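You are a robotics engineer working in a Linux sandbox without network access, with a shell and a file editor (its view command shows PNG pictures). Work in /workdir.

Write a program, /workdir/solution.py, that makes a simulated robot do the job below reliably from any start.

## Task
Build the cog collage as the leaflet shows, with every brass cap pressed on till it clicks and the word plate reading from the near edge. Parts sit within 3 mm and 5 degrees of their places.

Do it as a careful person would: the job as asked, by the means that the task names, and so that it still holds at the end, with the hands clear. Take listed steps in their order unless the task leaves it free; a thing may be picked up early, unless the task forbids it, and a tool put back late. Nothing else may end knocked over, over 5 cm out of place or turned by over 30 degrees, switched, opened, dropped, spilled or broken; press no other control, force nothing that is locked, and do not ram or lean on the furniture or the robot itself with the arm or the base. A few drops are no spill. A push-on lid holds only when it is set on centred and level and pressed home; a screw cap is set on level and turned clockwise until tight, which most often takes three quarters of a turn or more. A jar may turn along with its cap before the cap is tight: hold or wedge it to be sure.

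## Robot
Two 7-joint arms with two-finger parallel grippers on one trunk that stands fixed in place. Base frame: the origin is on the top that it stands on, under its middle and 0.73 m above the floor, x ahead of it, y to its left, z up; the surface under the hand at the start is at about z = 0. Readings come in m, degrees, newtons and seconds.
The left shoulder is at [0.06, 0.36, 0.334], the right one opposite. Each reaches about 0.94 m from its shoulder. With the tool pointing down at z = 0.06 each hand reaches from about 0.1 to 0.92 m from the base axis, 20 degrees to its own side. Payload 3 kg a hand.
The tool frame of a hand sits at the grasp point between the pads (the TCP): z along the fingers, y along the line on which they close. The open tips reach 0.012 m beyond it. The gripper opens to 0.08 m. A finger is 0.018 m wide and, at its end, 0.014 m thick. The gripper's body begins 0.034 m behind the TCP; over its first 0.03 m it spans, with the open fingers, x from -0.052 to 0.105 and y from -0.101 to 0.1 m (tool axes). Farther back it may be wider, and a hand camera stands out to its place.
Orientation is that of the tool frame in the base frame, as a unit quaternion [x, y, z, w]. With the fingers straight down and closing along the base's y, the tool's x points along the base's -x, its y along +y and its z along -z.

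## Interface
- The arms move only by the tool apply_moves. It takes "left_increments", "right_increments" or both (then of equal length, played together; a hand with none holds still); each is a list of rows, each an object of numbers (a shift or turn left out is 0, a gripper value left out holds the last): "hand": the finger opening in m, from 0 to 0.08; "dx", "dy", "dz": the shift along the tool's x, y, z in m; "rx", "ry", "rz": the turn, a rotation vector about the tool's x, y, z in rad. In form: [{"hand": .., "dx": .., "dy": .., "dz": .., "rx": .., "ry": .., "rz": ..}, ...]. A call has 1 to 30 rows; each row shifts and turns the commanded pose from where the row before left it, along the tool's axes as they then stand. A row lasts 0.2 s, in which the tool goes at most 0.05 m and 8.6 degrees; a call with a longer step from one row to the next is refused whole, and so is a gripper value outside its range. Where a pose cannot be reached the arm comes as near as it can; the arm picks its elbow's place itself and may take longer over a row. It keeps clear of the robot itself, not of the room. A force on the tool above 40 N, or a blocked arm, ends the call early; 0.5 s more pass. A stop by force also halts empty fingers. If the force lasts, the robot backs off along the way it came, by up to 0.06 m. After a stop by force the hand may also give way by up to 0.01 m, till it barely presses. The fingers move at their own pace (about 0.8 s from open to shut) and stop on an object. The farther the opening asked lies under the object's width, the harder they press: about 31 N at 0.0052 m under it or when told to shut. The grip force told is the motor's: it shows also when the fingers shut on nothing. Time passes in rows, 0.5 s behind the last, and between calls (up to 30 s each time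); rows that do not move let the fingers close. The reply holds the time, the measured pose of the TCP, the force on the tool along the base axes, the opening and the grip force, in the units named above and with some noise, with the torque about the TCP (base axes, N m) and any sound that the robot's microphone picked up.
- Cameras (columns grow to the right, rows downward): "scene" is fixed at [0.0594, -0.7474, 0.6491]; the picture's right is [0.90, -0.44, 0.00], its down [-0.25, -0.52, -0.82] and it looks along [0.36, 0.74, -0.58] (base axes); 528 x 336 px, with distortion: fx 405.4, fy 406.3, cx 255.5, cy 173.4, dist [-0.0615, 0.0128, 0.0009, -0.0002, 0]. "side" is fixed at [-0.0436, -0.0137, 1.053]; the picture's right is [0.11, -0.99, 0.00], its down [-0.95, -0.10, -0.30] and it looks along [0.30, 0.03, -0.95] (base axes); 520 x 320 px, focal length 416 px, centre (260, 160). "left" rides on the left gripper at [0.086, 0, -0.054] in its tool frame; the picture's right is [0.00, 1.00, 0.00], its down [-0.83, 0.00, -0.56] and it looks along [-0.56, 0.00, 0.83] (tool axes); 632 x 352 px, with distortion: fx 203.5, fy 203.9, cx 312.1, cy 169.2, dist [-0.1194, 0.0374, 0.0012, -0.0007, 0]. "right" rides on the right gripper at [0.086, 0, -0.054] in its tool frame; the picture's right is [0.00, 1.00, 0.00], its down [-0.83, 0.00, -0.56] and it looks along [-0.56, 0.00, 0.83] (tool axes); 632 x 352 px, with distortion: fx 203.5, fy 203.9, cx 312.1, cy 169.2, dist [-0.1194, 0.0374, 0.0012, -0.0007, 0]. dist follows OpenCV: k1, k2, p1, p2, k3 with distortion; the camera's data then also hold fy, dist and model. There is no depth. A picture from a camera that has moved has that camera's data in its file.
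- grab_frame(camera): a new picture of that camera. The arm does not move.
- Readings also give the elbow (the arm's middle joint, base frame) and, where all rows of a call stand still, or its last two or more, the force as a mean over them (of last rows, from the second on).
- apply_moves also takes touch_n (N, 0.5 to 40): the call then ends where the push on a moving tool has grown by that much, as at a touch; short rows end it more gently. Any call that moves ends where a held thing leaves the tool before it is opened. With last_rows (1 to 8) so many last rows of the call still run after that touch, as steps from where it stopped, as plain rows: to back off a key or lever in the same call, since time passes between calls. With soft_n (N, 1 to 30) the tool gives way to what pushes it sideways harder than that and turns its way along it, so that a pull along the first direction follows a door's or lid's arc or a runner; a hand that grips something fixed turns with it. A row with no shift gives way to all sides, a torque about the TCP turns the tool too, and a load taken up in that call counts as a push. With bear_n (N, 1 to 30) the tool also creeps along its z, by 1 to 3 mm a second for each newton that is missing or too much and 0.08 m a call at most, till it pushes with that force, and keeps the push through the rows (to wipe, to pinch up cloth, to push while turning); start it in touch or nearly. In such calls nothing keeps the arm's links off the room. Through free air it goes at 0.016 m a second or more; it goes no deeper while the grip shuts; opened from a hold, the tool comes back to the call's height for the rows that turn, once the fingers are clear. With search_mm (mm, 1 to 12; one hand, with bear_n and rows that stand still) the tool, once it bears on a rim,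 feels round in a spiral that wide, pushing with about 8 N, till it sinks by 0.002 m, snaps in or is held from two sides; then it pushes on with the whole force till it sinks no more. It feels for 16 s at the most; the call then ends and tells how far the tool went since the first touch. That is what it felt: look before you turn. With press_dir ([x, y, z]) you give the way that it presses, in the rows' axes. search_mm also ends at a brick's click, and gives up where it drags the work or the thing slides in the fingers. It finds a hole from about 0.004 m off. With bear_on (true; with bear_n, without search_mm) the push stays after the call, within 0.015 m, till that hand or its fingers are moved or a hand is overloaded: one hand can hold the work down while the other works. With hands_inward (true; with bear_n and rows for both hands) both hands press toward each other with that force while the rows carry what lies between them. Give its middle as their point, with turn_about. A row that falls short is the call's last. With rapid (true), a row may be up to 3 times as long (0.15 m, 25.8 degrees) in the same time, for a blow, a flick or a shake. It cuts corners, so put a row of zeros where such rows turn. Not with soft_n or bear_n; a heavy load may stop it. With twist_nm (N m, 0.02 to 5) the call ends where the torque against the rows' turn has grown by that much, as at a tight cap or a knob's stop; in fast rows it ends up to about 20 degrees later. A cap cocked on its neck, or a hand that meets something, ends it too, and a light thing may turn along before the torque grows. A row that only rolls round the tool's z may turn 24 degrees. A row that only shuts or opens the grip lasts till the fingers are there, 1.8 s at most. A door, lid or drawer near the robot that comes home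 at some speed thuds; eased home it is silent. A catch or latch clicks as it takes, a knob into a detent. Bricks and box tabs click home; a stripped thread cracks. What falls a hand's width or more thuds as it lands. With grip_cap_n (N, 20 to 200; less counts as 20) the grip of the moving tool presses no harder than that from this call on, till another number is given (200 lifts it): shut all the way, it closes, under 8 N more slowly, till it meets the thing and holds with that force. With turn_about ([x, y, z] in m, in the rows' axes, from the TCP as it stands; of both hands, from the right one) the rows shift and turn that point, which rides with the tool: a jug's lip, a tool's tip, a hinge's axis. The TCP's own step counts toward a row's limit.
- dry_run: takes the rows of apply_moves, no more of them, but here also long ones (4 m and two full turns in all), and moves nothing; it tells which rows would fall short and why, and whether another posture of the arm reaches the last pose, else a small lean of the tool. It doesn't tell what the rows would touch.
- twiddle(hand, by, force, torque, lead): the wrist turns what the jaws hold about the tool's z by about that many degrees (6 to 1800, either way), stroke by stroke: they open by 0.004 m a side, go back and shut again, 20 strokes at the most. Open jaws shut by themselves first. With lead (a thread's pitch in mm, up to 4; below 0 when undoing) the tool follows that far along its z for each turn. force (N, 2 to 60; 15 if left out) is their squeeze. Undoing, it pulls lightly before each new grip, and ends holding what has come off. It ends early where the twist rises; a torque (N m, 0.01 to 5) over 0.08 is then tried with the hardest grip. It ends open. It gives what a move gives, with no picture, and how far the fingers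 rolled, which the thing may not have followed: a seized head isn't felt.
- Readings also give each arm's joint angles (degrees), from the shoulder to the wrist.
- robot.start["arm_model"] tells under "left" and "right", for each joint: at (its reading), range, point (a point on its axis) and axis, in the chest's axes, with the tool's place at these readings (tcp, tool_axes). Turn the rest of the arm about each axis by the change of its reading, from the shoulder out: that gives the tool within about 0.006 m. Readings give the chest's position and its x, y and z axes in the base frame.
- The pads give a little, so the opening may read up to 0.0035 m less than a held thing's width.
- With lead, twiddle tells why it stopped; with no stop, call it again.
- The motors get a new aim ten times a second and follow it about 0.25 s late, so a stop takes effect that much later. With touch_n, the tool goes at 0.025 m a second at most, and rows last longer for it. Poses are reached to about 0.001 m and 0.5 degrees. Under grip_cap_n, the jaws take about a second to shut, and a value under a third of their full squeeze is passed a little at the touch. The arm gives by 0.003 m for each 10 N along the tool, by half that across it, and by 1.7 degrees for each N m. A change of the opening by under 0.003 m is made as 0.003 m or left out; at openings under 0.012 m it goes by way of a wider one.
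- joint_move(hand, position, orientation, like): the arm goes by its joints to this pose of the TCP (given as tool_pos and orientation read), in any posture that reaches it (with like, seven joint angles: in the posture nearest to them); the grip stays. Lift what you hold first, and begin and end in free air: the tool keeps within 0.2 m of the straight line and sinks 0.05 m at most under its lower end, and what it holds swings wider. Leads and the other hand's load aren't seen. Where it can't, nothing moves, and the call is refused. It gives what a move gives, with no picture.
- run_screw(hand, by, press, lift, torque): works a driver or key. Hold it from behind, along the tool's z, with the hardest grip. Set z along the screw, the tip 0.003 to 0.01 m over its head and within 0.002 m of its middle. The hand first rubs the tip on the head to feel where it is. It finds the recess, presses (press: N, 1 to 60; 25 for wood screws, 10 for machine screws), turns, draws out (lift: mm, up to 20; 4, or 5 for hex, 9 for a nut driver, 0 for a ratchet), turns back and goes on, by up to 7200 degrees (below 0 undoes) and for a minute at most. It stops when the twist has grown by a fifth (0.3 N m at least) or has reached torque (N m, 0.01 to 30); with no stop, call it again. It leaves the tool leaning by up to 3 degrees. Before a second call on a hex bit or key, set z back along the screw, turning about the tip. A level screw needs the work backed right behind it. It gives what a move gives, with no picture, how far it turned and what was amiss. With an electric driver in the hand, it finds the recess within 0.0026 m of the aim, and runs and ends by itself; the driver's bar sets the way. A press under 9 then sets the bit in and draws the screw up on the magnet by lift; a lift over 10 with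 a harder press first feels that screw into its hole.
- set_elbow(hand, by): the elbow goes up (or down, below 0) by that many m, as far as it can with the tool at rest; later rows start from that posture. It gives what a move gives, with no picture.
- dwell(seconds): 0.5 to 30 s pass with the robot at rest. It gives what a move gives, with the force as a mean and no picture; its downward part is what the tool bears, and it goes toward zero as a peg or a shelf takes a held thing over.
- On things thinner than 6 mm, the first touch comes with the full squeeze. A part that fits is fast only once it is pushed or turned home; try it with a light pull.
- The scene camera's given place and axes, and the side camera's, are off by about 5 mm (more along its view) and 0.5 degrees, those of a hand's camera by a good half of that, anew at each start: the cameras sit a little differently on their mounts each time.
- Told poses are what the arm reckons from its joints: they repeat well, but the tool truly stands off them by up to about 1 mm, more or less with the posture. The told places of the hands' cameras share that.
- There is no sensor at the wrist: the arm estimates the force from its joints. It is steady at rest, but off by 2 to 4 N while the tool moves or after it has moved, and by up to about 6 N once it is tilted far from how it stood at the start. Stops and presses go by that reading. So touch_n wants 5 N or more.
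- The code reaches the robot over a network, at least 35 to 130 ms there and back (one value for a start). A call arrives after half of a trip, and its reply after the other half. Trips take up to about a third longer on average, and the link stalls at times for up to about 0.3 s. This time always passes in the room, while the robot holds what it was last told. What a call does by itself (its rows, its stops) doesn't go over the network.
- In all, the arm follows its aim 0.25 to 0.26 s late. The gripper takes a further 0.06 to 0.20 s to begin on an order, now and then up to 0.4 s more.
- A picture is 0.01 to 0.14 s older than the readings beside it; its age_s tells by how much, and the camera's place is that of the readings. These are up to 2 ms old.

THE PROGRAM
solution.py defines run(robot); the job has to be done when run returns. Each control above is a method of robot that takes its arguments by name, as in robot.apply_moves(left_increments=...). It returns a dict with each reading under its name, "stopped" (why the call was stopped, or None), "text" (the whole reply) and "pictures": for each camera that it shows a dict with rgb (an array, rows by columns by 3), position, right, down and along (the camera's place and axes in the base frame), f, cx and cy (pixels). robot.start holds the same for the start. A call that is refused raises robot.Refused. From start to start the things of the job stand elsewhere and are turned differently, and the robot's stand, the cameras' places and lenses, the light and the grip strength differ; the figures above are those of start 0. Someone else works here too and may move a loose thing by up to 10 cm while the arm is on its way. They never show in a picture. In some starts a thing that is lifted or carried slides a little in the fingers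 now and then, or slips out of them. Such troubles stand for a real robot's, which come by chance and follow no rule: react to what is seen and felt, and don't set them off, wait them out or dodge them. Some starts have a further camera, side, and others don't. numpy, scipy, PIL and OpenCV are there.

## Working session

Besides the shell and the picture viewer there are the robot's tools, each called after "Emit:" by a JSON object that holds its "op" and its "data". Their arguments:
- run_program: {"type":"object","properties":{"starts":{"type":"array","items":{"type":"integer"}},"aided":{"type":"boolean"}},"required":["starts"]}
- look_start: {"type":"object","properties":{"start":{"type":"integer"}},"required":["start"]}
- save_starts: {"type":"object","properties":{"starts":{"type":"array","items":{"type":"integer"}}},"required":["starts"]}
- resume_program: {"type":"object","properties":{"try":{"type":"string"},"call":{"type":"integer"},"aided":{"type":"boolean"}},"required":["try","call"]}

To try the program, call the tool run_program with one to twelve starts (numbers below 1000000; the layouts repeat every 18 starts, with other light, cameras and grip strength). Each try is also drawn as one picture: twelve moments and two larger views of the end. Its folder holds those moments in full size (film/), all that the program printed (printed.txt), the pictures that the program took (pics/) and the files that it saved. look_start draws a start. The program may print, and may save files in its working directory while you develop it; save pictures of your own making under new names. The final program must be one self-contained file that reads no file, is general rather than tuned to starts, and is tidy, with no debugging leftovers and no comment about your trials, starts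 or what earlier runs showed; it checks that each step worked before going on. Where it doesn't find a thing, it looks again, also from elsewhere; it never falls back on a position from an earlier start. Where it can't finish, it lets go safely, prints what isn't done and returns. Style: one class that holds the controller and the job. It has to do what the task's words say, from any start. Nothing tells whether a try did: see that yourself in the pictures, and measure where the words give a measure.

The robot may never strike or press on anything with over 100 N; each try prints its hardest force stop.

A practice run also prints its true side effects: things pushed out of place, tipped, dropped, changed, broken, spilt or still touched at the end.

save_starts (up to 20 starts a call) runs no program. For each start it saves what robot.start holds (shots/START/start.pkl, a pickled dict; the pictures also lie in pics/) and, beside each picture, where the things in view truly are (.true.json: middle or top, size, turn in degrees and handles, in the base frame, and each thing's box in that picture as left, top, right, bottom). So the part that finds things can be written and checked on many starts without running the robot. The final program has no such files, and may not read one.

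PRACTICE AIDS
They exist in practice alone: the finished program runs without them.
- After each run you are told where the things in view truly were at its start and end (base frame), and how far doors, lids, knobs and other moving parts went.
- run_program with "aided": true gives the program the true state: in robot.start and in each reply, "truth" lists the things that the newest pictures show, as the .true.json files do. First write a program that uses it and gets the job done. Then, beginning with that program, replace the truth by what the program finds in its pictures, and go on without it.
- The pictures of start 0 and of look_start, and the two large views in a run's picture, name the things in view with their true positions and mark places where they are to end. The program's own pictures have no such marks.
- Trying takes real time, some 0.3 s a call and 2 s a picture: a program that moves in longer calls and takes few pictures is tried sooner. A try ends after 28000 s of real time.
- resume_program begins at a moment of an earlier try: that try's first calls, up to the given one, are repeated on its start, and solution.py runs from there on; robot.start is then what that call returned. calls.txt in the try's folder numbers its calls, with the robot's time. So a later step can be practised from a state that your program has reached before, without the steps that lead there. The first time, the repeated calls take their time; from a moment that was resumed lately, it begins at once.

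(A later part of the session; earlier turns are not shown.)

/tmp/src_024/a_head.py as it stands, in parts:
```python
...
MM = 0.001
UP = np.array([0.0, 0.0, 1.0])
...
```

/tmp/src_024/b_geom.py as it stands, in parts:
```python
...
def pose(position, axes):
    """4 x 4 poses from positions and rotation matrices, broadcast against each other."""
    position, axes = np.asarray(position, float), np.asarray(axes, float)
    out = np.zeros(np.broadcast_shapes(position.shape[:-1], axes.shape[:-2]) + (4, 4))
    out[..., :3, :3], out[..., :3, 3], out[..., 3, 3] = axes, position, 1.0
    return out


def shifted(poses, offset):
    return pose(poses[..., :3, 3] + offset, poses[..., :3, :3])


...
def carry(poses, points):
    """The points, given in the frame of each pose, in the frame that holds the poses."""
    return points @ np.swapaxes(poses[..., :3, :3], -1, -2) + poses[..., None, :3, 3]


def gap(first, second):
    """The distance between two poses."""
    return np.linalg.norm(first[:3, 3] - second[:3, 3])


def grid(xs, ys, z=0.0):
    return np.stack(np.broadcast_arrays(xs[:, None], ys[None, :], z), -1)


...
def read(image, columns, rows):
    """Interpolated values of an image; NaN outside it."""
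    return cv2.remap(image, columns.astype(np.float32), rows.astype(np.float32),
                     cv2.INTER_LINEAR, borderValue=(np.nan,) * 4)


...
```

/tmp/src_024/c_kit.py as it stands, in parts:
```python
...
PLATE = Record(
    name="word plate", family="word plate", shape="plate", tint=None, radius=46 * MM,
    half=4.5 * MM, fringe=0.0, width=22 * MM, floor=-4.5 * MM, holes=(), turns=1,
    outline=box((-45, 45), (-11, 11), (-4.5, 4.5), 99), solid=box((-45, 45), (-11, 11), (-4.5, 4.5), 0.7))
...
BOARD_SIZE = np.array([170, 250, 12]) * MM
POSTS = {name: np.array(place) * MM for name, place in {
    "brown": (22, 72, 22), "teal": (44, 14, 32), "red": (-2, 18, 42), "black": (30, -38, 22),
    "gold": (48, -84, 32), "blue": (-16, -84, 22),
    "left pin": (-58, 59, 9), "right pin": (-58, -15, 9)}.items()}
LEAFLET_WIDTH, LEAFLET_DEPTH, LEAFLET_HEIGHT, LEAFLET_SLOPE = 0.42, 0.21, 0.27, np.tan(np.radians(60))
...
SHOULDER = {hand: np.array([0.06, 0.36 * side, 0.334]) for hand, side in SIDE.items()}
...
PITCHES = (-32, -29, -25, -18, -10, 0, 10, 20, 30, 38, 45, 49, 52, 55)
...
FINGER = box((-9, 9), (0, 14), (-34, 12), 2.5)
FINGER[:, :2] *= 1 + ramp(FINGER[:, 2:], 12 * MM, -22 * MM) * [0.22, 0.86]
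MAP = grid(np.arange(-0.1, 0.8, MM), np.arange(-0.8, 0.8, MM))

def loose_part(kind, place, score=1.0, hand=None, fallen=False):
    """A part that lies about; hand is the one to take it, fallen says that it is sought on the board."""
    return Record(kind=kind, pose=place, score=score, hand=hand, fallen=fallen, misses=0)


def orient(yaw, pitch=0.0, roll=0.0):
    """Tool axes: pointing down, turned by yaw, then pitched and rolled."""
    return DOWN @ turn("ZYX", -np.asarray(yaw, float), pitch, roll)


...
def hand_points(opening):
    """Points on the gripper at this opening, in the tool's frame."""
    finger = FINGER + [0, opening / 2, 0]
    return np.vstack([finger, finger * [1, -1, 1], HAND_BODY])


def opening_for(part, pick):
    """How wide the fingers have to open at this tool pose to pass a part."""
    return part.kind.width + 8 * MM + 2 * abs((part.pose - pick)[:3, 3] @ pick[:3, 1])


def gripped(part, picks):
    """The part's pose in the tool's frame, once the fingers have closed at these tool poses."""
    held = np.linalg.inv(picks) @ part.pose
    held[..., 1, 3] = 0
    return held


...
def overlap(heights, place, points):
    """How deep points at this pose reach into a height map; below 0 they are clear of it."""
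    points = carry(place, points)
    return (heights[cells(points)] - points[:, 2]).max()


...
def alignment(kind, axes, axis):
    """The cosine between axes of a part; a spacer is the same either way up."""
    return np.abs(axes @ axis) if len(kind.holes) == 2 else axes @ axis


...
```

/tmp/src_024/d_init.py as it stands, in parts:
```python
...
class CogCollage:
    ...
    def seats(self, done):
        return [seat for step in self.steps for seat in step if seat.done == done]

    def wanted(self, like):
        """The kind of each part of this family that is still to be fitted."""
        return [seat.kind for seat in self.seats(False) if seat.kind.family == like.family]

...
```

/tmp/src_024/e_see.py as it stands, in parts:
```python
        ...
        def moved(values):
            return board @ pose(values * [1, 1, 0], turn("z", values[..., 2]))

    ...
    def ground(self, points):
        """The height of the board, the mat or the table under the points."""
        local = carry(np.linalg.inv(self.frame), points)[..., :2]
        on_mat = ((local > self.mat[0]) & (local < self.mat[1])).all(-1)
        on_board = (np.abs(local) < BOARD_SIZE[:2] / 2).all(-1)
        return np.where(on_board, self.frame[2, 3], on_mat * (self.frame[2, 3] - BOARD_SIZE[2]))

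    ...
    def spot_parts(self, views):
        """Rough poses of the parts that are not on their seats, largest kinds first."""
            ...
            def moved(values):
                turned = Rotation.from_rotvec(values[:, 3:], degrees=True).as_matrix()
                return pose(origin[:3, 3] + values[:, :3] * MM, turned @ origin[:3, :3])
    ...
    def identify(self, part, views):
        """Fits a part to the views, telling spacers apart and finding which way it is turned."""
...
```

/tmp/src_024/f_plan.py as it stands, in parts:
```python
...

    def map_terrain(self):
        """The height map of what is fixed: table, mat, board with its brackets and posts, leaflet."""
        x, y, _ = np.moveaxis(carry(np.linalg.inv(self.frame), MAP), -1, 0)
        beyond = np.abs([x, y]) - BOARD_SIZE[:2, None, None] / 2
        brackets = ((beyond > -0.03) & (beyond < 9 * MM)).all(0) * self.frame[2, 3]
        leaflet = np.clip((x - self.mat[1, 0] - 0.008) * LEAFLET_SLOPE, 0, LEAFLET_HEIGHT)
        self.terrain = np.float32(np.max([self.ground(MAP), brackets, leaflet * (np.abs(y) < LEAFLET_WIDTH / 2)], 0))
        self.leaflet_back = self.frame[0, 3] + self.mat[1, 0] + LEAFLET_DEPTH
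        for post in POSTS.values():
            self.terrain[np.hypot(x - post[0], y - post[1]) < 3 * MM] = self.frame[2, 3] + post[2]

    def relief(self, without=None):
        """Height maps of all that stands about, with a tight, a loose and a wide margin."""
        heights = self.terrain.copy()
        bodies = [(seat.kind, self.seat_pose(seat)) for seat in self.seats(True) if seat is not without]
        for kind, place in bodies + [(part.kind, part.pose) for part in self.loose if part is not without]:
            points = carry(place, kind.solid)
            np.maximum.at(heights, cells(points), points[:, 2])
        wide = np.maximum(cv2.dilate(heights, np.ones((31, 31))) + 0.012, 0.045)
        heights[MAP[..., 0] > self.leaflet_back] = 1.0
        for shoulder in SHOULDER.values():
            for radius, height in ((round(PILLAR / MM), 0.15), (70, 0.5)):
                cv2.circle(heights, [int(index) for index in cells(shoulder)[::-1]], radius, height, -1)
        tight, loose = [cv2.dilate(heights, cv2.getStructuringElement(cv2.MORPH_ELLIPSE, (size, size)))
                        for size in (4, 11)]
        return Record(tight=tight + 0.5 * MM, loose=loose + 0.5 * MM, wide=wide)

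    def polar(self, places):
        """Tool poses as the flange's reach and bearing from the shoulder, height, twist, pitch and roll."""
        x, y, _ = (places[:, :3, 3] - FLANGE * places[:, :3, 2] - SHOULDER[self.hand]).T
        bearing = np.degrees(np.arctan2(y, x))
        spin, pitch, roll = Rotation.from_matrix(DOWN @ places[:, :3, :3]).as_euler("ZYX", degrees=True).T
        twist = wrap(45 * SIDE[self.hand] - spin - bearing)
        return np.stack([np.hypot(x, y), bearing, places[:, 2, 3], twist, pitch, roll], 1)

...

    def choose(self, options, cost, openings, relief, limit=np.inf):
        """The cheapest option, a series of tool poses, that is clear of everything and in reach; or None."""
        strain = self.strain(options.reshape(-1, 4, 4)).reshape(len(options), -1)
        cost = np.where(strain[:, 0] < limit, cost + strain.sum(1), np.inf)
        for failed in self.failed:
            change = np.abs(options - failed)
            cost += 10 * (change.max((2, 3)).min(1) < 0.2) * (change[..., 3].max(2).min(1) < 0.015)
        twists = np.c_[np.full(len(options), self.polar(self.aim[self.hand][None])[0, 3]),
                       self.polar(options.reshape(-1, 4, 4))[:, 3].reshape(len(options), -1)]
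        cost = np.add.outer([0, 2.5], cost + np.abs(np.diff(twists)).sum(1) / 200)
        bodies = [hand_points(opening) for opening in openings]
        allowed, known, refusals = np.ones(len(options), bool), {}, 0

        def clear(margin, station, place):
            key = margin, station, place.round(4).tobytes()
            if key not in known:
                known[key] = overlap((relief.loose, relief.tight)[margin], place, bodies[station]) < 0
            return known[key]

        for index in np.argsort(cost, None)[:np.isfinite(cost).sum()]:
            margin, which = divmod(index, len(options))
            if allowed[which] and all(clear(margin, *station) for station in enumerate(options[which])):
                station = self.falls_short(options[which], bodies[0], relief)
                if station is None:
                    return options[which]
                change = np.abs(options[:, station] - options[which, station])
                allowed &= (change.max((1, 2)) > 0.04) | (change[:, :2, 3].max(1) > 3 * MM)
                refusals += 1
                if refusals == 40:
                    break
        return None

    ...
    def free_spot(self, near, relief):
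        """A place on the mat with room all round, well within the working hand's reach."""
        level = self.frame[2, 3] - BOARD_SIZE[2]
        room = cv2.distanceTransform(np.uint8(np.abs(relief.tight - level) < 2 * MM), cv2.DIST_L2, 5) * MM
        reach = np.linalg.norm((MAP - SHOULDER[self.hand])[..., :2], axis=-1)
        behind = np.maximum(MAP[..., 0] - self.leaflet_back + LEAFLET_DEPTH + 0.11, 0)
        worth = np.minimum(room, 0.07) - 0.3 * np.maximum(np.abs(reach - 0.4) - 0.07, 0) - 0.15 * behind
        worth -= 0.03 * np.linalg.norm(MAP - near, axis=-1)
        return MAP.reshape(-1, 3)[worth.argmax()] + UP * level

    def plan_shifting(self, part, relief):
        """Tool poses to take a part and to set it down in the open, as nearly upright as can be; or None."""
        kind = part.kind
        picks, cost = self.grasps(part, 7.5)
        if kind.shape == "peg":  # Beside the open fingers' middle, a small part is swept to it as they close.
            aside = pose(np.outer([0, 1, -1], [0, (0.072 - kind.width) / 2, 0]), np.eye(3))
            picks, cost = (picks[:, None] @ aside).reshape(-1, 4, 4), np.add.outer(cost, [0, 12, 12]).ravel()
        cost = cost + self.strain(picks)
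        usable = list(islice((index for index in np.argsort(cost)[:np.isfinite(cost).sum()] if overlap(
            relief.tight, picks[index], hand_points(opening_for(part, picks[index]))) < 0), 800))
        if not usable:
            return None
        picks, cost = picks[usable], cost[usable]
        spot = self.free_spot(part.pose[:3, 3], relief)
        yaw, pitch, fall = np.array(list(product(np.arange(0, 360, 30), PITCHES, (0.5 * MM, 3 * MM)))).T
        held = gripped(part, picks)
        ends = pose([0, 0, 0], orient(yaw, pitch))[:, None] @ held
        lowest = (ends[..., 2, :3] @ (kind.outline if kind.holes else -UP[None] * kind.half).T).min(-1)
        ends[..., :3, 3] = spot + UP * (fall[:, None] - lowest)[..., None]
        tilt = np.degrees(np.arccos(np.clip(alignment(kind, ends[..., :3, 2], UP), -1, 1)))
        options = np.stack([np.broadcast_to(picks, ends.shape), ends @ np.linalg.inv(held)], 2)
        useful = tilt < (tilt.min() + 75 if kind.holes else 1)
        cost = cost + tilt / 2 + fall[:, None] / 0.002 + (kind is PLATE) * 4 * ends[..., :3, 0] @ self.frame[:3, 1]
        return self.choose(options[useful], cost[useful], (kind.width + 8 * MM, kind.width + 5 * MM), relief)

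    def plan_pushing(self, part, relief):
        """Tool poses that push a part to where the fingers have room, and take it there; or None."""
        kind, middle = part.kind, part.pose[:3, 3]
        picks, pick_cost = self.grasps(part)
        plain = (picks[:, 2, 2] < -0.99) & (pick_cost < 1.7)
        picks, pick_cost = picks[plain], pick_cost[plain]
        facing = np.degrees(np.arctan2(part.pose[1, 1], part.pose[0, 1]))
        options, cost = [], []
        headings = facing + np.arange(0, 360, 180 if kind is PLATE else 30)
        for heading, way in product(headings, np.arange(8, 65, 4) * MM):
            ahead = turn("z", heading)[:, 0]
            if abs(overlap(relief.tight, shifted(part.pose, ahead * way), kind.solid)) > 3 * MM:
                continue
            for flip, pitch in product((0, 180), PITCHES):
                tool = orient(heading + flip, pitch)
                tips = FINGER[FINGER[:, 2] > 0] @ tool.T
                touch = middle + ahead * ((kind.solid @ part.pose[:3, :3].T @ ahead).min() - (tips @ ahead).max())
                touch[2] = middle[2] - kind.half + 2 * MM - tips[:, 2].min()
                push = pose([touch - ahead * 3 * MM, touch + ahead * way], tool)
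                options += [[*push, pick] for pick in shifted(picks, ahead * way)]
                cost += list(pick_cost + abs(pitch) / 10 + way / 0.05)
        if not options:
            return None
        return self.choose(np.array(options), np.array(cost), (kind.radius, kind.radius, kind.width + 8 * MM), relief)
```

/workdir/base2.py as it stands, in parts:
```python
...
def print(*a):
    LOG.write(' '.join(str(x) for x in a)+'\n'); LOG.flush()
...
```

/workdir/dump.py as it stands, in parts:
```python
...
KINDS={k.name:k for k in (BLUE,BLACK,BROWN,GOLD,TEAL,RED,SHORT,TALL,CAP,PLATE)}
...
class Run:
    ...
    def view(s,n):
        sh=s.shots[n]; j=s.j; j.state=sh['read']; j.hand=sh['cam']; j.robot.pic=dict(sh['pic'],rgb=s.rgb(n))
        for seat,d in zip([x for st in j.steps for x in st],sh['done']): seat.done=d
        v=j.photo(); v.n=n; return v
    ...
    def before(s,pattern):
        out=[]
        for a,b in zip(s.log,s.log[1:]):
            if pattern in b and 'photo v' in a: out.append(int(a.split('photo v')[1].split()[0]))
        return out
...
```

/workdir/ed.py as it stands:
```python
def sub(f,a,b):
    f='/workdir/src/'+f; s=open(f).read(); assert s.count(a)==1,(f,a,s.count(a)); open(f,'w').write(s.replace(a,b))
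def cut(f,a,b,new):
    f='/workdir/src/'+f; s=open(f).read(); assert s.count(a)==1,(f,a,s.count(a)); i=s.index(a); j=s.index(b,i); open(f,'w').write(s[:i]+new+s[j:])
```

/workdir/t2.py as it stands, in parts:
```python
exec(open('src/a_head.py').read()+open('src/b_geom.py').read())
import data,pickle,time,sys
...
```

```bash
cd /workdir && python - <<'E'
import sys; sys.path.insert(0,'/workdir')
from ed import *
sub('c_kit.py','MAP = grid(np.arange(-0.1, 0.8, MM), np.arange(-0.8, 0.8, MM))','MAP = np.float32(grid(np.arange(-0.1, 0.8, MM), np.arange(-0.8, 0.8, MM)))')
sub('b_geom.py','def grid(xs, ys, z=0.0):','''def cheapest(cost):
    """The flat indices of the finite costs, lowest first."""
    return np.argsort(cost, None)[:np.isfinite(cost).sum()]


def grid(xs, ys, z=0.0):''')
cut('f_plan.py','    def map_terrain(self):','    def relief(self, without=None):','''    def fixed_heights(self, points):
        """The height of what is fixed at these points: table, mat, board with its brackets and posts, leaflet."""
        x, y, _ = carry(np.linalg.inv(self.frame), points).T
        beyond = np.abs([x, y]) - BOARD_SIZE[:2, None] / 2
        brackets = ((beyond > -0.03) & (beyond < 9 * MM)).all(0) * self.frame[2, 3]
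        leaflet = np.clip((x - self.mat[1, 0] - 0.008) * LEAFLET_SLOPE, 0, LEAFLET_HEIGHT)
        posts = [(np.hypot(x - post[0], y - post[1]) < 3 * MM) * (self.frame[2, 3] + post[2])
                 for post in POSTS.values()]
        return np.max([self.ground(points), brackets, leaflet * (np.abs(y) < LEAFLET_WIDTH / 2), *posts], 0)

    def map_terrain(self):
        """Draws the height map of what is fixed."""
        self.terrain = np.float32([self.fixed_heights(row) for row in MAP])
        self.leaflet_back = self.frame[0, 3] + self.mat[1, 0] + LEAFLET_DEPTH

''')
cut('f_plan.py','    def choose(self, options, cost, openings, relief, limit=np.inf):','        bodies = [hand_points(opening) for opening in openings]','''    def effort(self, options, limit):
        """A cost for each series of tool poses: for strain, twisting and likeness to what has failed before."""
        places = options.reshape(-1, 4, 4)
        strain = self.strain(places).reshape(len(options), -1)
        twists = self.polar(places)[:, 3].reshape(len(options), -1)
        twisting = np.abs(np.diff(twists, prepend=self.polar(self.aim[self.hand][None])[0, 3])).sum(1)
        cost = np.where(strain[:, 0] < limit, strain.sum(1) + twisting / 200, np.inf)
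        for failed in self.failed:
            change = np.abs(options - failed)
            cost += 10 * (change.max((2, 3)).min(1) < 0.2) * (change[..., 3].max(2).min(1) < 0.015)
        return cost

    def choose(self, options, cost, openings, relief, limit=np.inf):
        """The cheapest option, a series of tool poses, that is clear of everything and in reach; or None."""
        batches = np.array_split(options, len(options) // 3000 + 1)  # To keep the memory small.
        cost = np.add.outer([0, 2.5], cost + np.concatenate([self.effort(batch, limit) for batch in batches]))
''')
sub('f_plan.py','for index in np.argsort(cost, None)[:np.isfinite(cost).sum()]:\n            margin','for index in cheapest(cost):\n            margin')
sub('f_plan.py','''                    return options[which]
                change = np.abs(options[:, station] - options[which, station])
                allowed &= (change.max((1, 2)) > 0.04) | (change[:, :2, 3].max(1) > 3 * MM)
''','''                    return np.array(options[which], float)
                changes = (np.abs(batch[:, station] - options[which, station]) for batch in batches)
                allowed &= np.concatenate([(change.max((1, 2)) > 0.04) | (change[:, :2, 3].max(1) > 3 * MM)
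                                           for change in changes])
''')
cut('f_plan.py','        reach = np.linalg.norm((MAP - SHOULDER[self.hand])[..., :2], axis=-1)','    def plan_shifting(','''        spots, room = MAP[::3, ::3].reshape(-1, 3), room[::3, ::3].ravel()
        reach = np.linalg.norm((spots - SHOULDER[self.hand])[:, :2], axis=1)
        behind = np.maximum(spots[:, 0] - self.leaflet_back + LEAFLET_DEPTH + 0.11, 0)
        worth = np.minimum(room, 0.07) - 0.3 * np.maximum(np.abs(reach - 0.4) - 0.07, 0) - 0.15 * behind
        worth -= 0.03 * np.linalg.norm(spots - near, axis=1)
        return spots[worth.argmax()] + UP * level

    def usable(self, part, picks, cost, relief, count):
        """The indices of the cheapest grasps that are clear of everything, count at most."""
        return list(islice((index for index in cheapest(cost) if overlap(
            relief.tight, picks[index], hand_points(opening_for(part, picks[index]))) < 0), count))

''')
cut('f_plan.py','        usable = list(islice((index for index in np.argsort(cost)','    def plan_pushing(','''        usable = self.usable(part, picks, cost, relief, 800)
        if not usable:
            return None
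        picks, cost, held = picks[usable], cost[usable], gripped(part, picks[usable])
        spot = self.free_spot(part.pose[:3, 3], relief)
        yaw, pitch, fall = np.array(list(product(np.arange(0, 360, 30), PITCHES, (0.5 * MM, 3 * MM)))).T
        tools = orient(yaw, pitch)
        tilts = np.degrees(np.arccos(np.clip(alignment(kind, tools[:, 2], held[:, :3, 2].T), -1, 1)))
        useful = tilts < (tilts.min() + 75 if kind.holes else 1)
        options = np.empty((*tilts.shape, 2, 4, 4), np.float32)
        cost = np.where(useful, cost + tilts / 2 + fall[:, None] / 0.002, np.inf)
        for row, tool in enumerate(tools):
            ends = pose([0, 0, 0], tool) @ held
            lowest = (ends[:, 2, :3] @ (kind.outline if kind.holes else -UP[None] * kind.half).T).min(1)
            ends[:, :3, 3] = spot + np.outer(fall[row] - lowest, UP)
            options[row] = np.stack([picks, ends @ np.linalg.inv(held)], 1)
            cost[row] += (kind is PLATE) * 4 * ends[:, :3, 0] @ self.frame[:3, 1]
        return self.choose(options.reshape(-1, 2, 4, 4), cost.ravel(), kind.width + np.array([8, 5]) * MM, relief)

''')
cut('f_plan.py','''            if abs(overlap(relief.tight, shifted(part.pose, ahead * way), kind.solid)) > 3 * MM:''','''        if not options:
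            return None
        return self.choose(np.array(options)''','''            moved, after = loose_part(kind, shifted(part.pose, ahead * way)), shifted(picks, ahead * way)
            if abs(overlap(relief.tight, moved.pose, kind.solid)) > 3 * MM:
                continue
            usable = self.usable(moved, after, pick_cost + self.strain(after), relief, 8)
            for flip, pitch in product((0, 180), PITCHES):
                tool = orient(heading + flip, pitch)
                tips = FINGER[FINGER[:, 2] > 0] @ tool.T
                touch = middle + ahead * ((kind.solid @ part.pose[:3, :3].T @ ahead).min() - (tips @ ahead).max())
                touch[2] = middle[2] - kind.half + 2 * MM - tips[:, 2].min()
                push = pose([touch - ahead * 3 * MM, touch + ahead * way], tool)
                options += [np.float32([*push, pick]) for pick in after[usable]]
                cost += list(pick_cost[usable] + abs(pitch) / 10 + way / 0.05)
''')
E
sed -n '/def plan_fitting/,$p' src/f_plan.py; OMP_NUM_THREADS=1 python t34.py
```

```text
    def plan_fitting(self, part, seat, relief):
        """Tool poses to take a part and to leave it on its seat, or None."""
        kind = part.kind
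        picks, cost = self.grasps(part)
        ends = spun(self.seat_pose(seat), np.arange(kind.turns) * 360 / kind.turns)
        puts = ends[:, None] @ np.linalg.inv(part.pose) @ picks
        options = np.stack([np.broadcast_to(picks, puts.shape), puts], 2)
        upright = (puts[..., 2, 2] < -np.cos(np.radians(21))) & (np.abs(puts[..., 2, 1]) < 0.05)
        if not upright.any():
            return None
        cost = cost + np.degrees(np.arccos(np.clip(-puts[..., 2, 2], -1, 1))) / 10
        return self.choose(options[upright], cost[upright], (kind.width + 8 * MM, kind.width + 5 * MM), relief, 6)

    def free_spot(self, near, relief):
        """A place on the mat with room all round, well within the working hand's reach."""
        level = self.frame[2, 3] - BOARD_SIZE[2]
        room = cv2.distanceTransform(np.uint8(np.abs(relief.tight - level) < 2 * MM), cv2.DIST_L2, 5) * MM
        spots, room = MAP[::3, ::3].reshape(-1, 3), room[::3, ::3].ravel()
        reach = np.linalg.norm((spots - SHOULDER[self.hand])[:, :2], axis=1)
        behind = np.maximum(spots[:, 0] - self.leaflet_back + LEAFLET_DEPTH + 0.11, 0)
        worth = np.minimum(room, 0.07) - 0.3 * np.maximum(np.abs(reach - 0.4) - 0.07, 0) - 0.15 * behind
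        worth -= 0.03 * np.linalg.norm(spots - near, axis=1)
        return spots[worth.argmax()] + UP * level

    def usable(self, part, picks, cost, relief, count):
        """The indices of the cheapest grasps that are clear of everything, count at most."""
        return list(islice((index for index in cheapest(cost) if overlap(
            relief.tight, picks[index], hand_points(opening_for(part, picks[index]))) < 0), count))

    def plan_shifting(self, part, relief):
        """Tool poses to take a part and to set it down in the open, as nearly upright as can be; or None."""
        kind = part.kind
        picks, cost = self.grasps(part, 7.5)
        if kind.shape == "peg":  # Beside the open fingers' middle, a small part is swept to it as they close.
            aside = pose(np.outer([0, 1, -1], [0, (0.072 - kind.width) / 2, 0]), np.eye(3))
            picks, cost = (picks[:, None] @ aside).reshape(-1, 4, 4), np.add.outer(cost, [0, 12, 12]).ravel()
        cost = cost + self.strain(picks)
        usable = self.usable(part, picks, cost, relief, 800)
        if not usable:
            return None
        picks, cost, held = picks[usable], cost[usable], gripped(part, picks[usable])
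        spot = self.free_spot(part.pose[:3, 3], relief)
        yaw, pitch, fall = np.array(list(product(np.arange(0, 360, 30), PITCHES, (0.5 * MM, 3 * MM)))).T
        tools = orient(yaw, pitch)
        tilts = np.degrees(np.arccos(np.clip(alignment(kind, tools[:, 2], held[:, :3, 2].T), -1, 1)))
        useful = tilts < (tilts.min() + 75 if kind.holes else 1)
        options = np.empty((*tilts.shape, 2, 4, 4), np.float32)
        cost = np.where(useful, cost + tilts / 2 + fall[:, None] / 0.002, np.inf)
        for row, tool in enumerate(tools):
            ends = pose([0, 0, 0], tool) @ held
            lowest = (ends[:, 2, :3] @ (kind.outline if kind.holes else -UP[None] * kind.half).T).min(1)
            ends[:, :3, 3] = spot + np.outer(fall[row] - lowest, UP)
            options[row] = np.stack([picks, ends @ np.linalg.inv(held)], 1)
            cost[row] += (kind is PLATE) * 4 * ends[:, :3, 0] @ self.frame[:3, 1]
        return self.choose(options.reshape(-1, 2, 4, 4), cost.ravel(), kind.width + np.array([8, 5]) * MM, relief)

    def plan_pushing(self, part, relief):
        """Tool poses that push a part to where the fingers have room, and take it there; or None."""
        kind, middle = part.kind, part.pose[:3, 3]
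        picks, pick_cost = self.grasps(part)
        plain = (picks[:, 2, 2] < -0.99) & (pick_cost < 1.7)
        picks, pick_cost = picks[plain], pick_cost[plain]
        facing = np.degrees(np.arctan2(part.pose[1, 1], part.pose[0, 1]))
        options, cost = [], []
        headings = facing + np.arange(0, 360, 180 if kind is PLATE else 30)
        for heading, way in product(headings, np.arange(8, 65, 4) * MM):
            ahead = turn("z", heading)[:, 0]
            moved, after = loose_part(kind, shifted(part.pose, ahead * way)), shifted(picks, ahead * way)
            if abs(overlap(relief.tight, moved.pose, kind.solid)) > 3 * MM:
                continue
            usable = self.usable(moved, after, pick_cost + self.strain(after), relief, 8)
            for flip, pitch in product((0, 180), PITCHES):
                tool = orient(heading + flip, pitch)
                tips = FINGER[FINGER[:, 2] > 0] @ tool.T
                touch = middle + ahead * ((kind.solid @ part.pose[:3, :3].T @ ahead).min() - (tips @ ahead).max())
                touch[2] = middle[2] - kind.half + 2 * MM - tips[:, 2].min()
                push = pose([touch - ahead * 3 * MM, touch + ahead * way], tool)
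                options += [np.float32([*push, pick]) for pick in after[usable]]
                cost += list(pick_cost[usable] + abs(pitch) / 10 + way / 0.05)
        if not options:
            return None
        return self.choose(np.array(options), np.array(cost), (kind.radius, kind.radius, kind.width + 8 * MM), relief)
after import 116
after load 187
spot_parts                   peak   70 MB  2.8s rss 267
find_board                   peak   35 MB  0.2s rss 268
find_mat                     peak    6 MB  0.1s rss 268
terrain                      peak   17 MB  0.7s rss 262
identify brown cog           peak   18 MB  0.4s rss 263
relief                       peak   35 MB  0.0s rss 263
plan_fitting                 peak    5 MB  0.0s rss 263
plan_shifting                peak   49 MB  3.9s rss 264
plan_pushing                 peak   27 MB  5.5s rss 267
spot_fallen brown cog        peak   21 MB  0.9s rss 266
identify tall spacer         peak   14 MB  1.8s rss 266
relief                       peak   35 MB  0.0s rss 272
plan_fitting                 peak   57 MB  0.9s rss 272
plan_shifting                peak   43 MB  10.1s rss 272
plan_pushing                 peak    8 MB  2.8s rss 272
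spot_fallen tall spacer      peak   11 MB  1.3s rss 272
identify gold cog            peak   16 MB  0.4s rss 272
relief                       peak   35 MB  0.0s rss 272
plan_fitting                 peak    9 MB  0.0s rss 272
plan_shifting                peak   49 MB  4.2s rss 278
plan_pushing                 peak   26 MB  4.8s rss 279
identify cap                 peak   14 MB  0.9s rss 278
relief                       peak   35 MB  0.0s rss 278
plan_fitting                 peak   42 MB  0.2s rss 303
plan_shifting                peak   49 MB  4.4s rss 303
plan_pushing                 peak   16 MB  3.3s rss 304
identify word plate          peak   24 MB  3.3s rss 303
relief                       peak   35 MB  0.0s rss 303
plan_fitting                 peak    1 MB  0.1s rss 303
plan_shifting                peak   23 MB  0.8s rss 303
plan_pushing                 peak    3 MB  0.4s rss 303
spot_fallen word plate       peak   28 MB  7.0s rss 303
max rss 336
```

```bash
cd /workdir && python - <<'E'
import sys; sys.path.insert(0,'/workdir')
from ed import *
cut('f_plan.py','        useful = tilts < (tilts.min() + 75','    def plan_pushing(','''        options, costs = [], []
        for tool, air, tilt, useful in zip(tools, fall, tilts, tilts < (tilts.min() + 75 if kind.holes else 1)):
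            ends = pose([0, 0, 0], tool) @ held[useful]
            lowest = (ends[:, 2, :3] @ (kind.outline if kind.holes else -UP[None] * kind.half).T).min(1)
            ends[:, :3, 3] = spot + np.outer(air - lowest, UP)
            options.append(np.float32(np.stack([picks[useful], ends @ np.linalg.inv(held[useful])], 1)))
            upside_down = (kind is PLATE) * ends[:, :3, 0] @ self.frame[:3, 1]
            costs.append((cost + tilt / 2)[useful] + air / 0.002 + 4 * upside_down)
        options, costs = np.concatenate(options), np.concatenate(costs)
        return self.choose(options, costs, (kind.width + 8 * MM, kind.width + 5 * MM), relief)

''')
sub('f_plan.py','upside_down = (kind is PLATE)','reversal = (kind is PLATE)'); sub('f_plan.py','4 * upside_down','4 * reversal')
E
cat > t36.py <<'E'
from dump import *
OLD={}; exec(''.join(open(f).read() for f in sorted(glob.glob('/tmp/src_024/[a-y]_*.py'))),OLD)
OK_={k.name:k for k in OLD.values() if isinstance(k,Record) and hasattr(k,'family')}
import re
def d(a,b):
    if a is None or b is None: return 'none' if a is b else 'DIFF(old %s new %s)'%(a is not None,b is not None)
    e=np.abs(a-b); return 'same' if e.max()<1e-4 else '~%.0fmm'%(e[...,3].max()*1000) if e[...,:3].max()<1e-3 else 'other(%s|%.0fmm)'%(e[...,:3].max((1,2)).round(1),e[...,3].max()*1000)
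for name in sys.argv[1:]:
    r=Run(name); j=r.j; j.falls_short=lambda *a: None
    o=OLD['CogCollage'](j.robot); o.board,o.frame,o.mat=j.board,j.frame,j.mat; o.map_terrain(); o.falls_short=j.falls_short
    print(name,'terrain cells differing',(np.abs(o.terrain-j.terrain)>1e-5).sum())
    ev=[e for e in r.events if e[0]=='spot'][0]; L=j.spot_parts([r.view(n) for n in ev[2]])
    last=None;k=0
    for i,l in enumerate(r.log):
        m=re.search(r'photo v(\d+)',l)
        if m: last=int(m[1])
        if '> plan_shifting' in l:
            e=[e for e in r.events if e[0] in KINDS and e[2][-1]==last]
            if not e: continue
            e=e[0]; V=[r.view(n) for n in e[2]]; part=loose_part(KINDS[e[0]],e[1])
            f=j.identify(part,V); part.pose,part.kind=f.pose,f.kind
            j.loose=[p for p in L if j.wanted(p.kind) and gap(p.pose,part.pose)>0.02]
            j.aim[j.hand]=j.tool(j.hand); rel=j.relief(); o.hand,o.aim=j.hand,j.aim
            op=loose_part(OK_[part.kind.name],part.pose); seat=[s for s in j.seats(False) if s.kind is part.kind][0]
            out=[]
            for fn,a,b in (('plan_fitting',(op,seat,rel),(part,seat,rel)),('plan_shifting',(op,rel),(part,rel)),('plan_pushing',(op,rel),(part,rel))):
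                if fn=='plan_pushing' and part.pose[2,2]<.99: continue
                t=time.time(); A=getattr(o,fn)(*a); t1=time.time(); B=getattr(j,fn)(*b); out.append('%s %s %.1f/%.1fs'%(fn[5:9],d(A,B),t1-t,time.time()-t1))
            print('  ',part.kind.name,part.pose[:2,3].round(2),*out)
E
OMP_NUM_THREADS=1 python t36.py 024_start55 024_start56 024_start68 > /tmp/a.txt & OMP_NUM_THREADS=1 python t36.py 024_start63 022_start57 022_start40 > /tmp/b.txt; wait; cat /tmp/a.txt /tmp/b.txt
```

```text
024_start55 terrain cells differing 0
   black cog [0.26 0.35] fitt none 0.0/0.0s shif ~1mm 0.7/0.3s push none 4.7/1.1s
   cap [0.25 0.42] fitt none 0.2/0.2s shif ~1mm 1.9/3.5s push none 3.6/0.7s
   cap [0.17 0.46] fitt none 0.2/0.2s shif ~1mm 1.3/1.9s push none 2.7/0.5s
   word plate [0.48 0.19] fitt none 0.0/0.0s shif none 0.1/0.1s push same 0.2/0.2s
   word plate [0.45 0.18] fitt none 0.0/0.0s shif none 0.1/0.1s push none 0.1/0.1s
024_start56 terrain cells differing 0
   black cog [0.17 0.1 ] fitt same 0.0/0.0s shif ~2mm 0.5/0.5s
   teal cog [ 0.24 -0.34] fitt none 0.0/0.0s shif ~9mm 0.6/0.2s push none 4.8/1.0s
   cap [0.18 0.2 ] fitt none 0.3/0.2s shif ~3mm 2.7/3.5s push none 2.9/0.5s
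   cap [0.16 0.28] fitt none 0.2/0.2s shif ~11mm 0.9/1.0s push none 2.0/0.5s
   word plate [ 0.45 -0.04] fitt none 0.1/0.1s shif none 0.1/0.1s push same 0.2/0.2s
   word plate [ 0.44 -0.04] fitt none 0.1/0.1s shif ~2mm 0.6/0.2s push same 0.2/0.2s
024_start68 terrain cells differing 0
   black cog [0.15 0.21] fitt none 0.0/0.0s shif ~1mm 0.5/0.3s push none 3.8/1.0s
   teal cog [ 0.13 -0.21] fitt none 0.0/0.0s shif same 0.5/0.2s
   cap [0.22 0.25] fitt none 0.3/0.2s shif ~1mm 2.6/3.6s push none 4.6/0.8s
   cap [0.19 0.4 ] fitt none 0.2/0.2s shif ~1mm 0.9/0.7s push none 2.2/0.4s
   cap [0.27 0.35] fitt none 0.3/0.2s shif ~1mm 2.2/3.7s push none 3.4/0.6s
   cap [0.19 0.4 ] fitt none 0.3/0.3s shif ~1mm 0.7/0.8s push none 2.7/0.5s
   cap [0.19 0.4 ] fitt none 0.2/0.2s shif ~1mm 1.2/0.7s push none 2.5/0.4s
   cap [0.19 0.4 ] fitt none 0.3/0.2s shif ~1mm 0.8/0.7s push none 2.4/0.4s
   word plate [0.4  0.04] fitt none 0.1/0.1s shif none 0.1/0.1s push same 0.2/0.2s
024_start63 terrain cells differing 0
   black cog [0.22 0.2 ] fitt none 0.0/0.0s shif ~1mm 0.6/0.3s push none 4.7/1.2s
   blue cog [0.38 0.12] fitt same 0.0/0.0s shif other([0.3 0.2]|1mm) 0.8/0.5s
   teal cog [ 0.21 -0.23] fitt none 0.0/0.0s shif ~4mm 0.3/0.3s push none 4.6/1.0s
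   cap [0.18 0.3 ] fitt none 0.2/0.2s shif ~2mm 0.9/0.8s push none 2.0/0.3s
   cap [0.27 0.42] fitt none 0.0/0.0s shif same 2.6/3.1s
   cap [0.27 0.42] fitt none 0.0/0.0s shif ~4mm 2.4/3.0s
   cap [0.39 0.32] fitt none 0.0/0.0s shif ~1mm 1.5/1.4s
   word plate [0.45 0.06] fitt none 0.1/0.1s shif none 0.1/0.1s push same 0.2/0.2s
   word plate [0.44 0.06] fitt none 0.1/0.1s shif ~1mm 0.3/0.2s push none 0.4/0.2s
022_start57 terrain cells differing 0
   teal cog [ 0.22 -0.28] fitt none 0.0/0.0s shif other([0.1 0.5]|2mm) 0.3/0.2s push none 4.3/0.9s
   cap [0.21 0.3 ] fitt none 0.3/0.2s shif ~3mm 2.3/3.6s push none 3.8/0.6s
   cap [0.33 0.37] fitt none 0.1/0.1s shif ~1mm 3.1/3.9s push other([0.  0.  0.7]|0mm) 3.5/0.9s
   cap [0.19 0.34] fitt none 0.3/0.2s shif ~8mm 0.8/0.8s push none 1.4/0.3s
   word plate [0.45 0.06] fitt none 0.1/0.1s shif none 0.1/0.1s push same 0.2/0.2s
   word plate [0.44 0.06] fitt none 0.1/0.1s shif ~2mm 0.3/0.2s push none 0.3/0.2s
022_start40 terrain cells differing 0
   black cog [0.22 0.2 ] fitt none 0.0/0.0s shif ~16mm 0.4/0.3s push other([0.  0.  0.4]|0mm) 4.1/1.1s
   teal cog [ 0.22 -0.22] fitt none 0.0/0.0s shif ~4mm 0.3/0.3s push none 4.8/1.1s
   cap [ 0.54 -0.35] fitt none 0.0/0.0s shif ~2mm 1.5/1.0s
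   cap [0.25 0.43] fitt none 0.3/0.2s shif ~1mm 2.7/3.6s push none 3.0/0.7s
   cap [0.2  0.32] fitt none 0.3/0.2s shif ~13mm 2.5/3.6s push none 2.5/0.4s
   cap [ 0.54 -0.35] fitt none 0.0/0.0s shif ~2mm 2.0/1.0s
   word plate [0.45 0.06] fitt none 0.1/0.1s shif none 0.1/0.1s push same 0.2/0.2s
   word plate [0.44 0.06] fitt none 0.1/0.1s shif ~2mm 0.6/0.2s push same 0.2/0.2s
```

```bash
cd /workdir && python rep2.py 024_start68 | cut -c1-170; grep -n -E "> (handle|take|put_down)|< (take|plan_shifting|identify)" runs/024_start68/log.txt | grep -A14 "handle capP(18[0-9]\|handle capP(19[0-9]" | cut -c1-230 | head -50
```

```text
81 blue: FIT spot0.79(e-1,-2,-3 t0)
135 black: shif
175 black: FIT spot0.86(e0,-1,-1 t0)
222 brown: FIT spot0.85(e-1,1,-1 t0)
277 short: FIT spot0.43(e-1,1,-1 t0)
330 short: FIT spot0.36(e-2,0,-1 t0)
384 tall: FIT spot0.48(e2,1,-0 t0)
438 teal: shif
477 teal: FIT spot0.84(e-1,-0,-1 t0)
526 gold: FIT spot0.76(e0,0,-1 t0)
582 red: FIT spot0.89(e-0,1,0 t0)
637 cap: FIT
680 cap: FIT
723 cap: FIT
767 cap: shif
807 cap: FIT
843 cap: shif take-F
885 cap: shif
917 cap: FIT
959 cap: shif take-F
1001 cap: shif take-F LOOK
1057 cap: shif
1095 cap: FIT
1130 plate: shif-N push
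1164 plate: FIT spot0.83(e-1,-0,-1 t0) TURN8.886 TURN9.479 TURN16.48 TURN6.939 TURN27.02 TURN67.31 TURN-8.75 TURN-6.50 TURN-13.7 TURN-7.14 TURN-27.0 TURN-67.5 TURN3.500
26
843:> handle capP(185.8 403.0 7.0|yaw-0 tilt0) s0.98
859:    < identify capP(185.6 403.6 7.0|yaw0 tilt0) s0.75 l0.03 e[0.83 0.67] TRUE brass err[-0.4 -0.4  0. ] tilt0 dyaw-0 1.2s
864:    < identify capP(185.6 403.8 7.0|yaw0 tilt0) s0.75 l0.12 e[0.81 0.69 0.74] TRUE brass err[-0.4 -0.2  0. ] tilt0 dyaw-0 1.4s
868:    < identify capP(185.7 403.7 7.0|yaw0 tilt0) s0.77 l0.16 e[0.83 0.68 0.72 0.85] TRUE brass err[-0.3 -0.3  0. ] tilt0 dyaw-0 3.0s
874:  < plan_shifting [T(188.5 408.6 19.9|60 55 0) T(348.9 190.0 30.2|-60 55 0)]  9.7s
875:  > take capP(185.7 403.7 7.0|yaw0 tilt0) s0.98 T(188.5 408.6 19.9|60 55 0)
883:  < take False  13.8s
885:> handle capP(269.8 355.0 17.2|yaw-0 tilt0) s0.96
893:    < identify capP(271.0 354.9 17.2|yaw0 tilt0) s0.89 l0.22 e[0.9  0.87] TRUE brass err[ 0.  -0.1 -0.8] tilt0 dyaw-0 1.6s
898:  < plan_shifting [T(275.0 356.5 27.6|22 38 -0) T(350.3 195.0 27.7|0 38 -0)]  13.5s
899:  > take capP(271.0 354.9 17.2|yaw0 tilt0) s0.96 T(275.0 356.5 27.6|22 38 -0)
908:  < take True  15.4s
909:  > put_down T(350.3 195.0 27.7|0 38 -0)
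917:> handle capP(346.3 194.4 17.3|yaw-22 tilt0) s1.0
925:    < identify capP(346.4 194.6 18.1|yaw1 tilt5) s0.83 l0.14 e[0.87 0.89] TRUE brass err[-0.6 -0.4  0.1] tilt0 dyaw-0 1.5s
--
959:> handle capP(185.7 403.7 7.0|yaw0 tilt0) s0.98
974:    < identify capP(185.7 403.6 7.0|yaw0 tilt0) s0.76 l0.04 e[0.82 0.69] TRUE brass err[-0.3 -0.4  0. ] tilt0 dyaw-0 1.5s
979:    < identify capP(185.7 403.8 7.0|yaw0 tilt0) s0.74 l0.12 e[0.8  0.71 0.73] TRUE brass err[-0.3 -0.2  0. ] tilt0 dyaw-0 2.4s
983:    < identify capP(185.7 403.8 7.0|yaw0 tilt0) s0.77 l0.18 e[0.8  0.7  0.72 0.84] TRUE brass err[-0.3 -0.2  0. ] tilt0 dyaw-0 2.8s
989:  < plan_shifting [T(188.6 408.7 19.9|60 55 0) T(348.9 190.0 30.2|-60 55 0)]  13.2s
990:  > take capP(185.7 403.8 7.0|yaw0 tilt0) s0.98 T(188.6 408.7 19.9|60 55 0)
999:  < take False  15.5s
1001:> handle capP(185.7 403.8 7.0|yaw0 tilt0) s0.98
1009:    < identify capP(186.0 403.7 7.0|yaw0 tilt0) s0.74 l0.05 e[0.81 0.68] TRUE brass err[ 0.  -0.3  0. ] tilt0 dyaw-0 1.6s
1014:    < identify capP(185.9 403.8 7.0|yaw0 tilt0) s0.72 l0.1 e[0.81 0.66 0.68] TRUE brass err[-0.1 -0.2  0. ] tilt0 dyaw-0 2.5s
1018:    < identify capP(186.0 403.7 7.0|yaw0 tilt0) s0.74 l0.16 e[0.82 0.67 0.65 0.83] TRUE brass err[-0.  -0.3  0. ] tilt0 dyaw-0 3.3s
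1024:  < plan_shifting [T(188.8 408.6 19.9|60 55 0) T(348.9 190.0 30.2|-60 55 0)]  10.4s
1025:  > take capP(186.0 403.7 7.0|yaw0 tilt0) s0.98 T(188.8 408.6 19.9|60 55 0)
1034:  < take False  13.5s
1057:> handle capP(185.8 403.0 7.0|yaw-0 tilt0) s0.99
1065:    < identify capP(185.9 403.9 7.0|yaw0 tilt0) s0.75 l0.18 e[0.82 0.69] TRUE brass err[-0.1 -0.1  0. ] tilt0 dyaw-0 1.8s
1071:  < plan_shifting [T(188.8 408.8 19.9|60 55 0) T(348.9 190.0 30.2|-60 55 0)]  10.2s
1072:  > take capP(185.9 403.9 7.0|yaw0 tilt0) s0.99 T(188.8 408.8 19.9|60 55 0)
1083:  < take True  23.4s
1084:  > put_down T(348.9 190.0 30.2|-60 55 0)
1095:> handle capP(376.5 268.8 17.8|yaw-121 tilt0) s1.0
1103:    < identify capP(376.4 268.7 18.0|yaw1 tilt2) s0.83 l0.16 e[0.86 0.89] TRUE brass err[-0.6 -0.3 -0. ] tilt0 dyaw-0 0.7s
1107:  > take capP(376.4 268.7 18.0|yaw1 tilt2) s1.0 T(376.4 268.7 25.2|-147 0 0)
1116:  < take True  14.5s
1130:> handle word plateP(401.8 44.9 14.7|yaw80 tilt0) s0.73
1146:    < identify word plateP(402.9 45.0 14.7|yaw-98 tilt0) s0.76 l0.23 e[0.75 0.76] TRUE black err[-0.1 -0.  -1.3] tilt0 dyaw-0 3.8s
1151:  < plan_shifting None  0.1s
1164:> handle word plateP(387.6 47.4 14.6|yaw-98 tilt0) s0.73
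1172:    < identify word plateP(387.8 47.0 15.6|yaw-98 tilt1) s0.74 l0.21 e[0.82 0.76] TRUE black err[-0.2 -0.  -0.4] tilt0 dyaw-0 3.2s
```

```bash
cd /workdir && sed -n '869,884p;990,1000p;1025,1035p;1072,1094p' runs/024_start68/log.txt | cut -c1-300; grep -c "take False" runs/02[0-4]*/log.txt | tr '\n' ' '
```

```text
  < inspect True  45.5s
  > plan_fitting capP(185.7 403.7 7.0|yaw0 tilt0) s0.98 seat:red 
  < plan_fitting None  0.4s
  > plan_shifting capP(185.7 403.7 7.0|yaw0 tilt0) s0.98 
    DRY left hand would fall short: row 11, 12, 13, 14, 15, 16 (row 11: the arm would meet the robot's body; short by 0.006 m and 0.0 degrees; another posture of the arm reaches the last pose)
  < plan_shifting [T(188.5 408.6 19.9|60 55 0) T(348.9 190.0 30.2|-60 55 0)]  9.7s
  > take capP(185.7 403.7 7.0|yaw0 tilt0) s0.98 T(188.5 408.6 19.9|60 55 0)
    #590 l 10  T(188.8 409.1 64.2|60 55 1) o79.8 F [0.3, 0.2, 0.4] q3,4 [-34.6, 166.2] t 941.3  
    photo v137 
    sees cap 0.84 TRUE brass err[-0.3 -0.3  0. ] tilt0 dyaw-0
    #592 l 1  T(188.9 408.3 64.0|60 55 -0) o22.3 F [1.0, 0.0, 2.3] q3,4 [-34.4, 166.1] t 942.8  
    #593 l 1 {'touch_n': 8} T(188.8 408.3 41.4|60 55 -0) o22.3 F [1.3, -1.1, 1.0] q3,4 [-30.7, 164.1] t 944.3  
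    #594 l 8 {'touch_n': 6} T(188.4 408.3 24.0|60 55 -0) o22.3 F [2.0, -0.4, 1.2] q3,4 [-27.8, 162.4] t 946.6 touch 
    #595 l 1  T(188.4 408.5 45.8|60 55 -0) o22.3 F [0.2, -0.9, 0.5] q3,4 [-31.4, 164.6] t 947.4  
  < take False  13.8s
< handle True  89.3s
  > take capP(185.7 403.8 7.0|yaw0 tilt0) s0.98 T(188.6 408.7 19.9|60 55 0)
    #668 l 10  T(187.8 408.7 65.1|60 55 -0) o79.9 F [1.2, -0.1, 1.5] q3,4 [-24.5, 166.8] t 1073.2  
    photo v152 
    sees cap 0.75 TRUE brass err[-0.3 -0.2  0. ] tilt0 dyaw-0
    #670 l 1  T(188.2 409.1 64.9|60 55 -0) o22.1 F [1.0, 0.0, 0.3] q3,4 [-24.5, 166.4] t 1074.7  
    #671 l 1 {'touch_n': 8} T(189.3 408.8 42.1|60 55 -0) o22.1 F [1.4, -0.6, 1.8] q3,4 [-21.8, 164.4] t 1076.2  
    #672 l 1  T(188.1 408.9 42.3|60 55 -0) o22.1 F [1.4, -0.1, 1.7] q3,4 [-21.9, 164.6] t 1077.1  
    #673 l 8 {'touch_n': 6} T(188.1 408.8 22.4|60 55 -0) o22.1 F [-0.1, 0.2, 1.4] q3,4 [-21.1, 162.7] t 1079.4 touch 
    #674 l 1  T(188.2 408.0 43.8|60 55 -0) o22.1 F [2.6, 0.4, 1.2] q3,4 [-23.7, 164.8] t 1080.2  
  < take False  15.5s
< handle True  100.1s
  > take capP(186.0 403.7 7.0|yaw0 tilt0) s0.98 T(188.8 408.6 19.9|60 55 0)
    #691 l 10  T(189.1 408.8 64.3|60 55 -0) o79.9 F [2.1, 2.2, 1.4] q3,4 [-24.8, 166.2] t 1115.6  
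    photo v157 
    sees cap 0.84 TRUE brass err[-0.  -0.3  0. ] tilt0 dyaw-0
    #693 l 1  T(189.0 408.6 64.2|60 55 -0) o22.5 F [2.1, 1.9, 1.3] q3,4 [-24.8, 166.2] t 1116.9  
    #694 l 1 {'touch_n': 8} T(188.3 408.6 41.1|60 55 -0) o22.5 F [-0.6, 1.0, -0.4] q3,4 [-22.3, 164.4] t 1118.4  
    #695 l 1  T(189.5 408.5 41.6|60 55 0) o22.5 F [-0.7, 1.0, -0.4] q3,4 [-22.2, 164.3] t 1119.1  
    #696 l 8 {'touch_n': 6} T(189.0 408.7 23.5|60 55 0) o22.5 F [1.1, 0.6, 2.8] q3,4 [-20.0, 162.9] t 1121.4 touch 
    #697 l 1  T(188.4 408.1 44.9|60 55 0) o22.5 F [0.6, -1.2, 0.2] q3,4 [-22.7, 165.1] t 1122.2  
  < take False  13.5s
< handle False  73.2s
  > take capP(185.9 403.9 7.0|yaw0 tilt0) s0.99 T(188.8 408.8 19.9|60 55 0)
    #723 l 17  T(188.6 409.2 65.0|60 55 0) o79.7 F [1.7, -0.1, 1.3] q3,4 [-24.6, 166.3] t 1179.5  
    photo v166 
    sees cap 0.85 TRUE brass err[-0.1 -0.1  0. ] tilt0 dyaw-0
    #725 l 1  T(188.6 409.2 64.5|60 55 -0) o22.3 F [1.6, 0.5, 0.2] q3,4 [-24.5, 166.2] t 1181.5  
    #726 l 1 {'touch_n': 8} T(189.0 409.0 41.1|60 55 -0) o22.3 F [1.6, -0.6, 1.4] q3,4 [-21.9, 164.5] t 1183.0  
    #727 l 1  T(188.9 408.9 41.2|60 55 -0) o22.3 F [1.6, -0.7, 1.3] q3,4 [-22.0, 164.6] t 1183.7  
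    #728 l 8 {'touch_n': 6} T(189.2 408.8 22.3|60 55 0) o22.3 F [1.7, 0.5, -0.4] q3,4 [-19.6, 162.5] t 1186.1 touch 
    #729 l 1  T(189.0 408.9 23.3|60 55 0) o22.3 F [2.4, -0.1, 0.1] q3,4 [-19.7, 162.6] t 1186.8  
    #730 l 1  T(189.0 408.9 23.2|60 55 0) o13.4 F [2.4, -0.1, 0.1] q3,4 [-19.7, 162.6] t 1187.8  
    #731 l 2  T(188.2 408.3 42.0|60 55 -0) o13.4 F [0.3, 0.9, 0.4] q3,4 [-21.9, 164.8] t 1188.8  
  < take True  23.4s
  > put_down T(348.9 190.0 30.2|-60 55 0)
    #732 l 28  T(347.5 189.0 67.5|-60 55 -0) o13.4 F [-0.9, 2.5, 0.6] q3,4 [10.1, 130.6] t 1195.0  
    #733 l 1  T(349.2 189.9 52.0|-60 55 -0) o13.4 F [-3.1, 1.9, 1.4] q3,4 [9.7, 129.9] t 1195.8  
    #734 l 8 {'touch_n': 6} T(348.2 190.0 34.2|-60 55 -0) o13.4 F [-1.4, 0.4, 1.5] q3,4 [9.4, 129.1] t 1198.0 touch 
    #735 l 5  T(380.3 263.3 107.9|-60 55 -0) o13.4 F [-0.8, 2.5, -0.9] q3,4 [6.0, 135.6] t 1201.3  
    #736 l 3  T(380.7 264.3 54.2|-60 55 -0) o13.4 F [-0.4, 1.3, 0.0] q3,4 [5.3, 133.6] t 1202.4  
    #737 l 8 {'touch_n': 6} T(379.3 263.7 34.0|-60 55 -0) o13.4 F [-1.5, 0.0, 0.0] q3,4 [5.0, 132.9] t 1204.8 touch 
    #738 l 1  T(379.2 263.7 34.0|-60 55 -0) o19.5 F [-1.5, 0.2, -0.4] q3,4 [5.0, 132.9] t 1205.8  
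    #739 l 1  T(380.0 263.7 56.3|-60 55 -0) o19.5 F [-1.4, 1.9, -0.1] q3,4 [5.4, 134.0] t 1206.6  
  < put_down None  44.3s
< handle True  97.6s
runs/020_start41/log.txt:0 runs/020_start47/log.txt:0 runs/020_start48/log.txt:0 runs/020_start49/log.txt:0 runs/020_start50/log.txt:0 runs/020_start53/log.txt:0 runs/021_start38/log.txt:0 runs/021_start40/log.txt:3 runs/021_start42/log.txt:0 runs/021_start47/log.txt:0 runs/022_start40/log.txt:2 runs/022_start47/log.txt:0 runs/022_start54/log.txt:0 runs/022_start55/log.txt:0 runs/022_start56/log.txt:0 runs/022_start57/log.txt:0 runs/024_start54/log.txt:0 runs/024_start55/log.txt:0 runs/024_start56/log.txt:0 runs/024_start62/log.txt:0 runs/024_start63/log.txt:1 runs/024_start68/log.txt:3 
```

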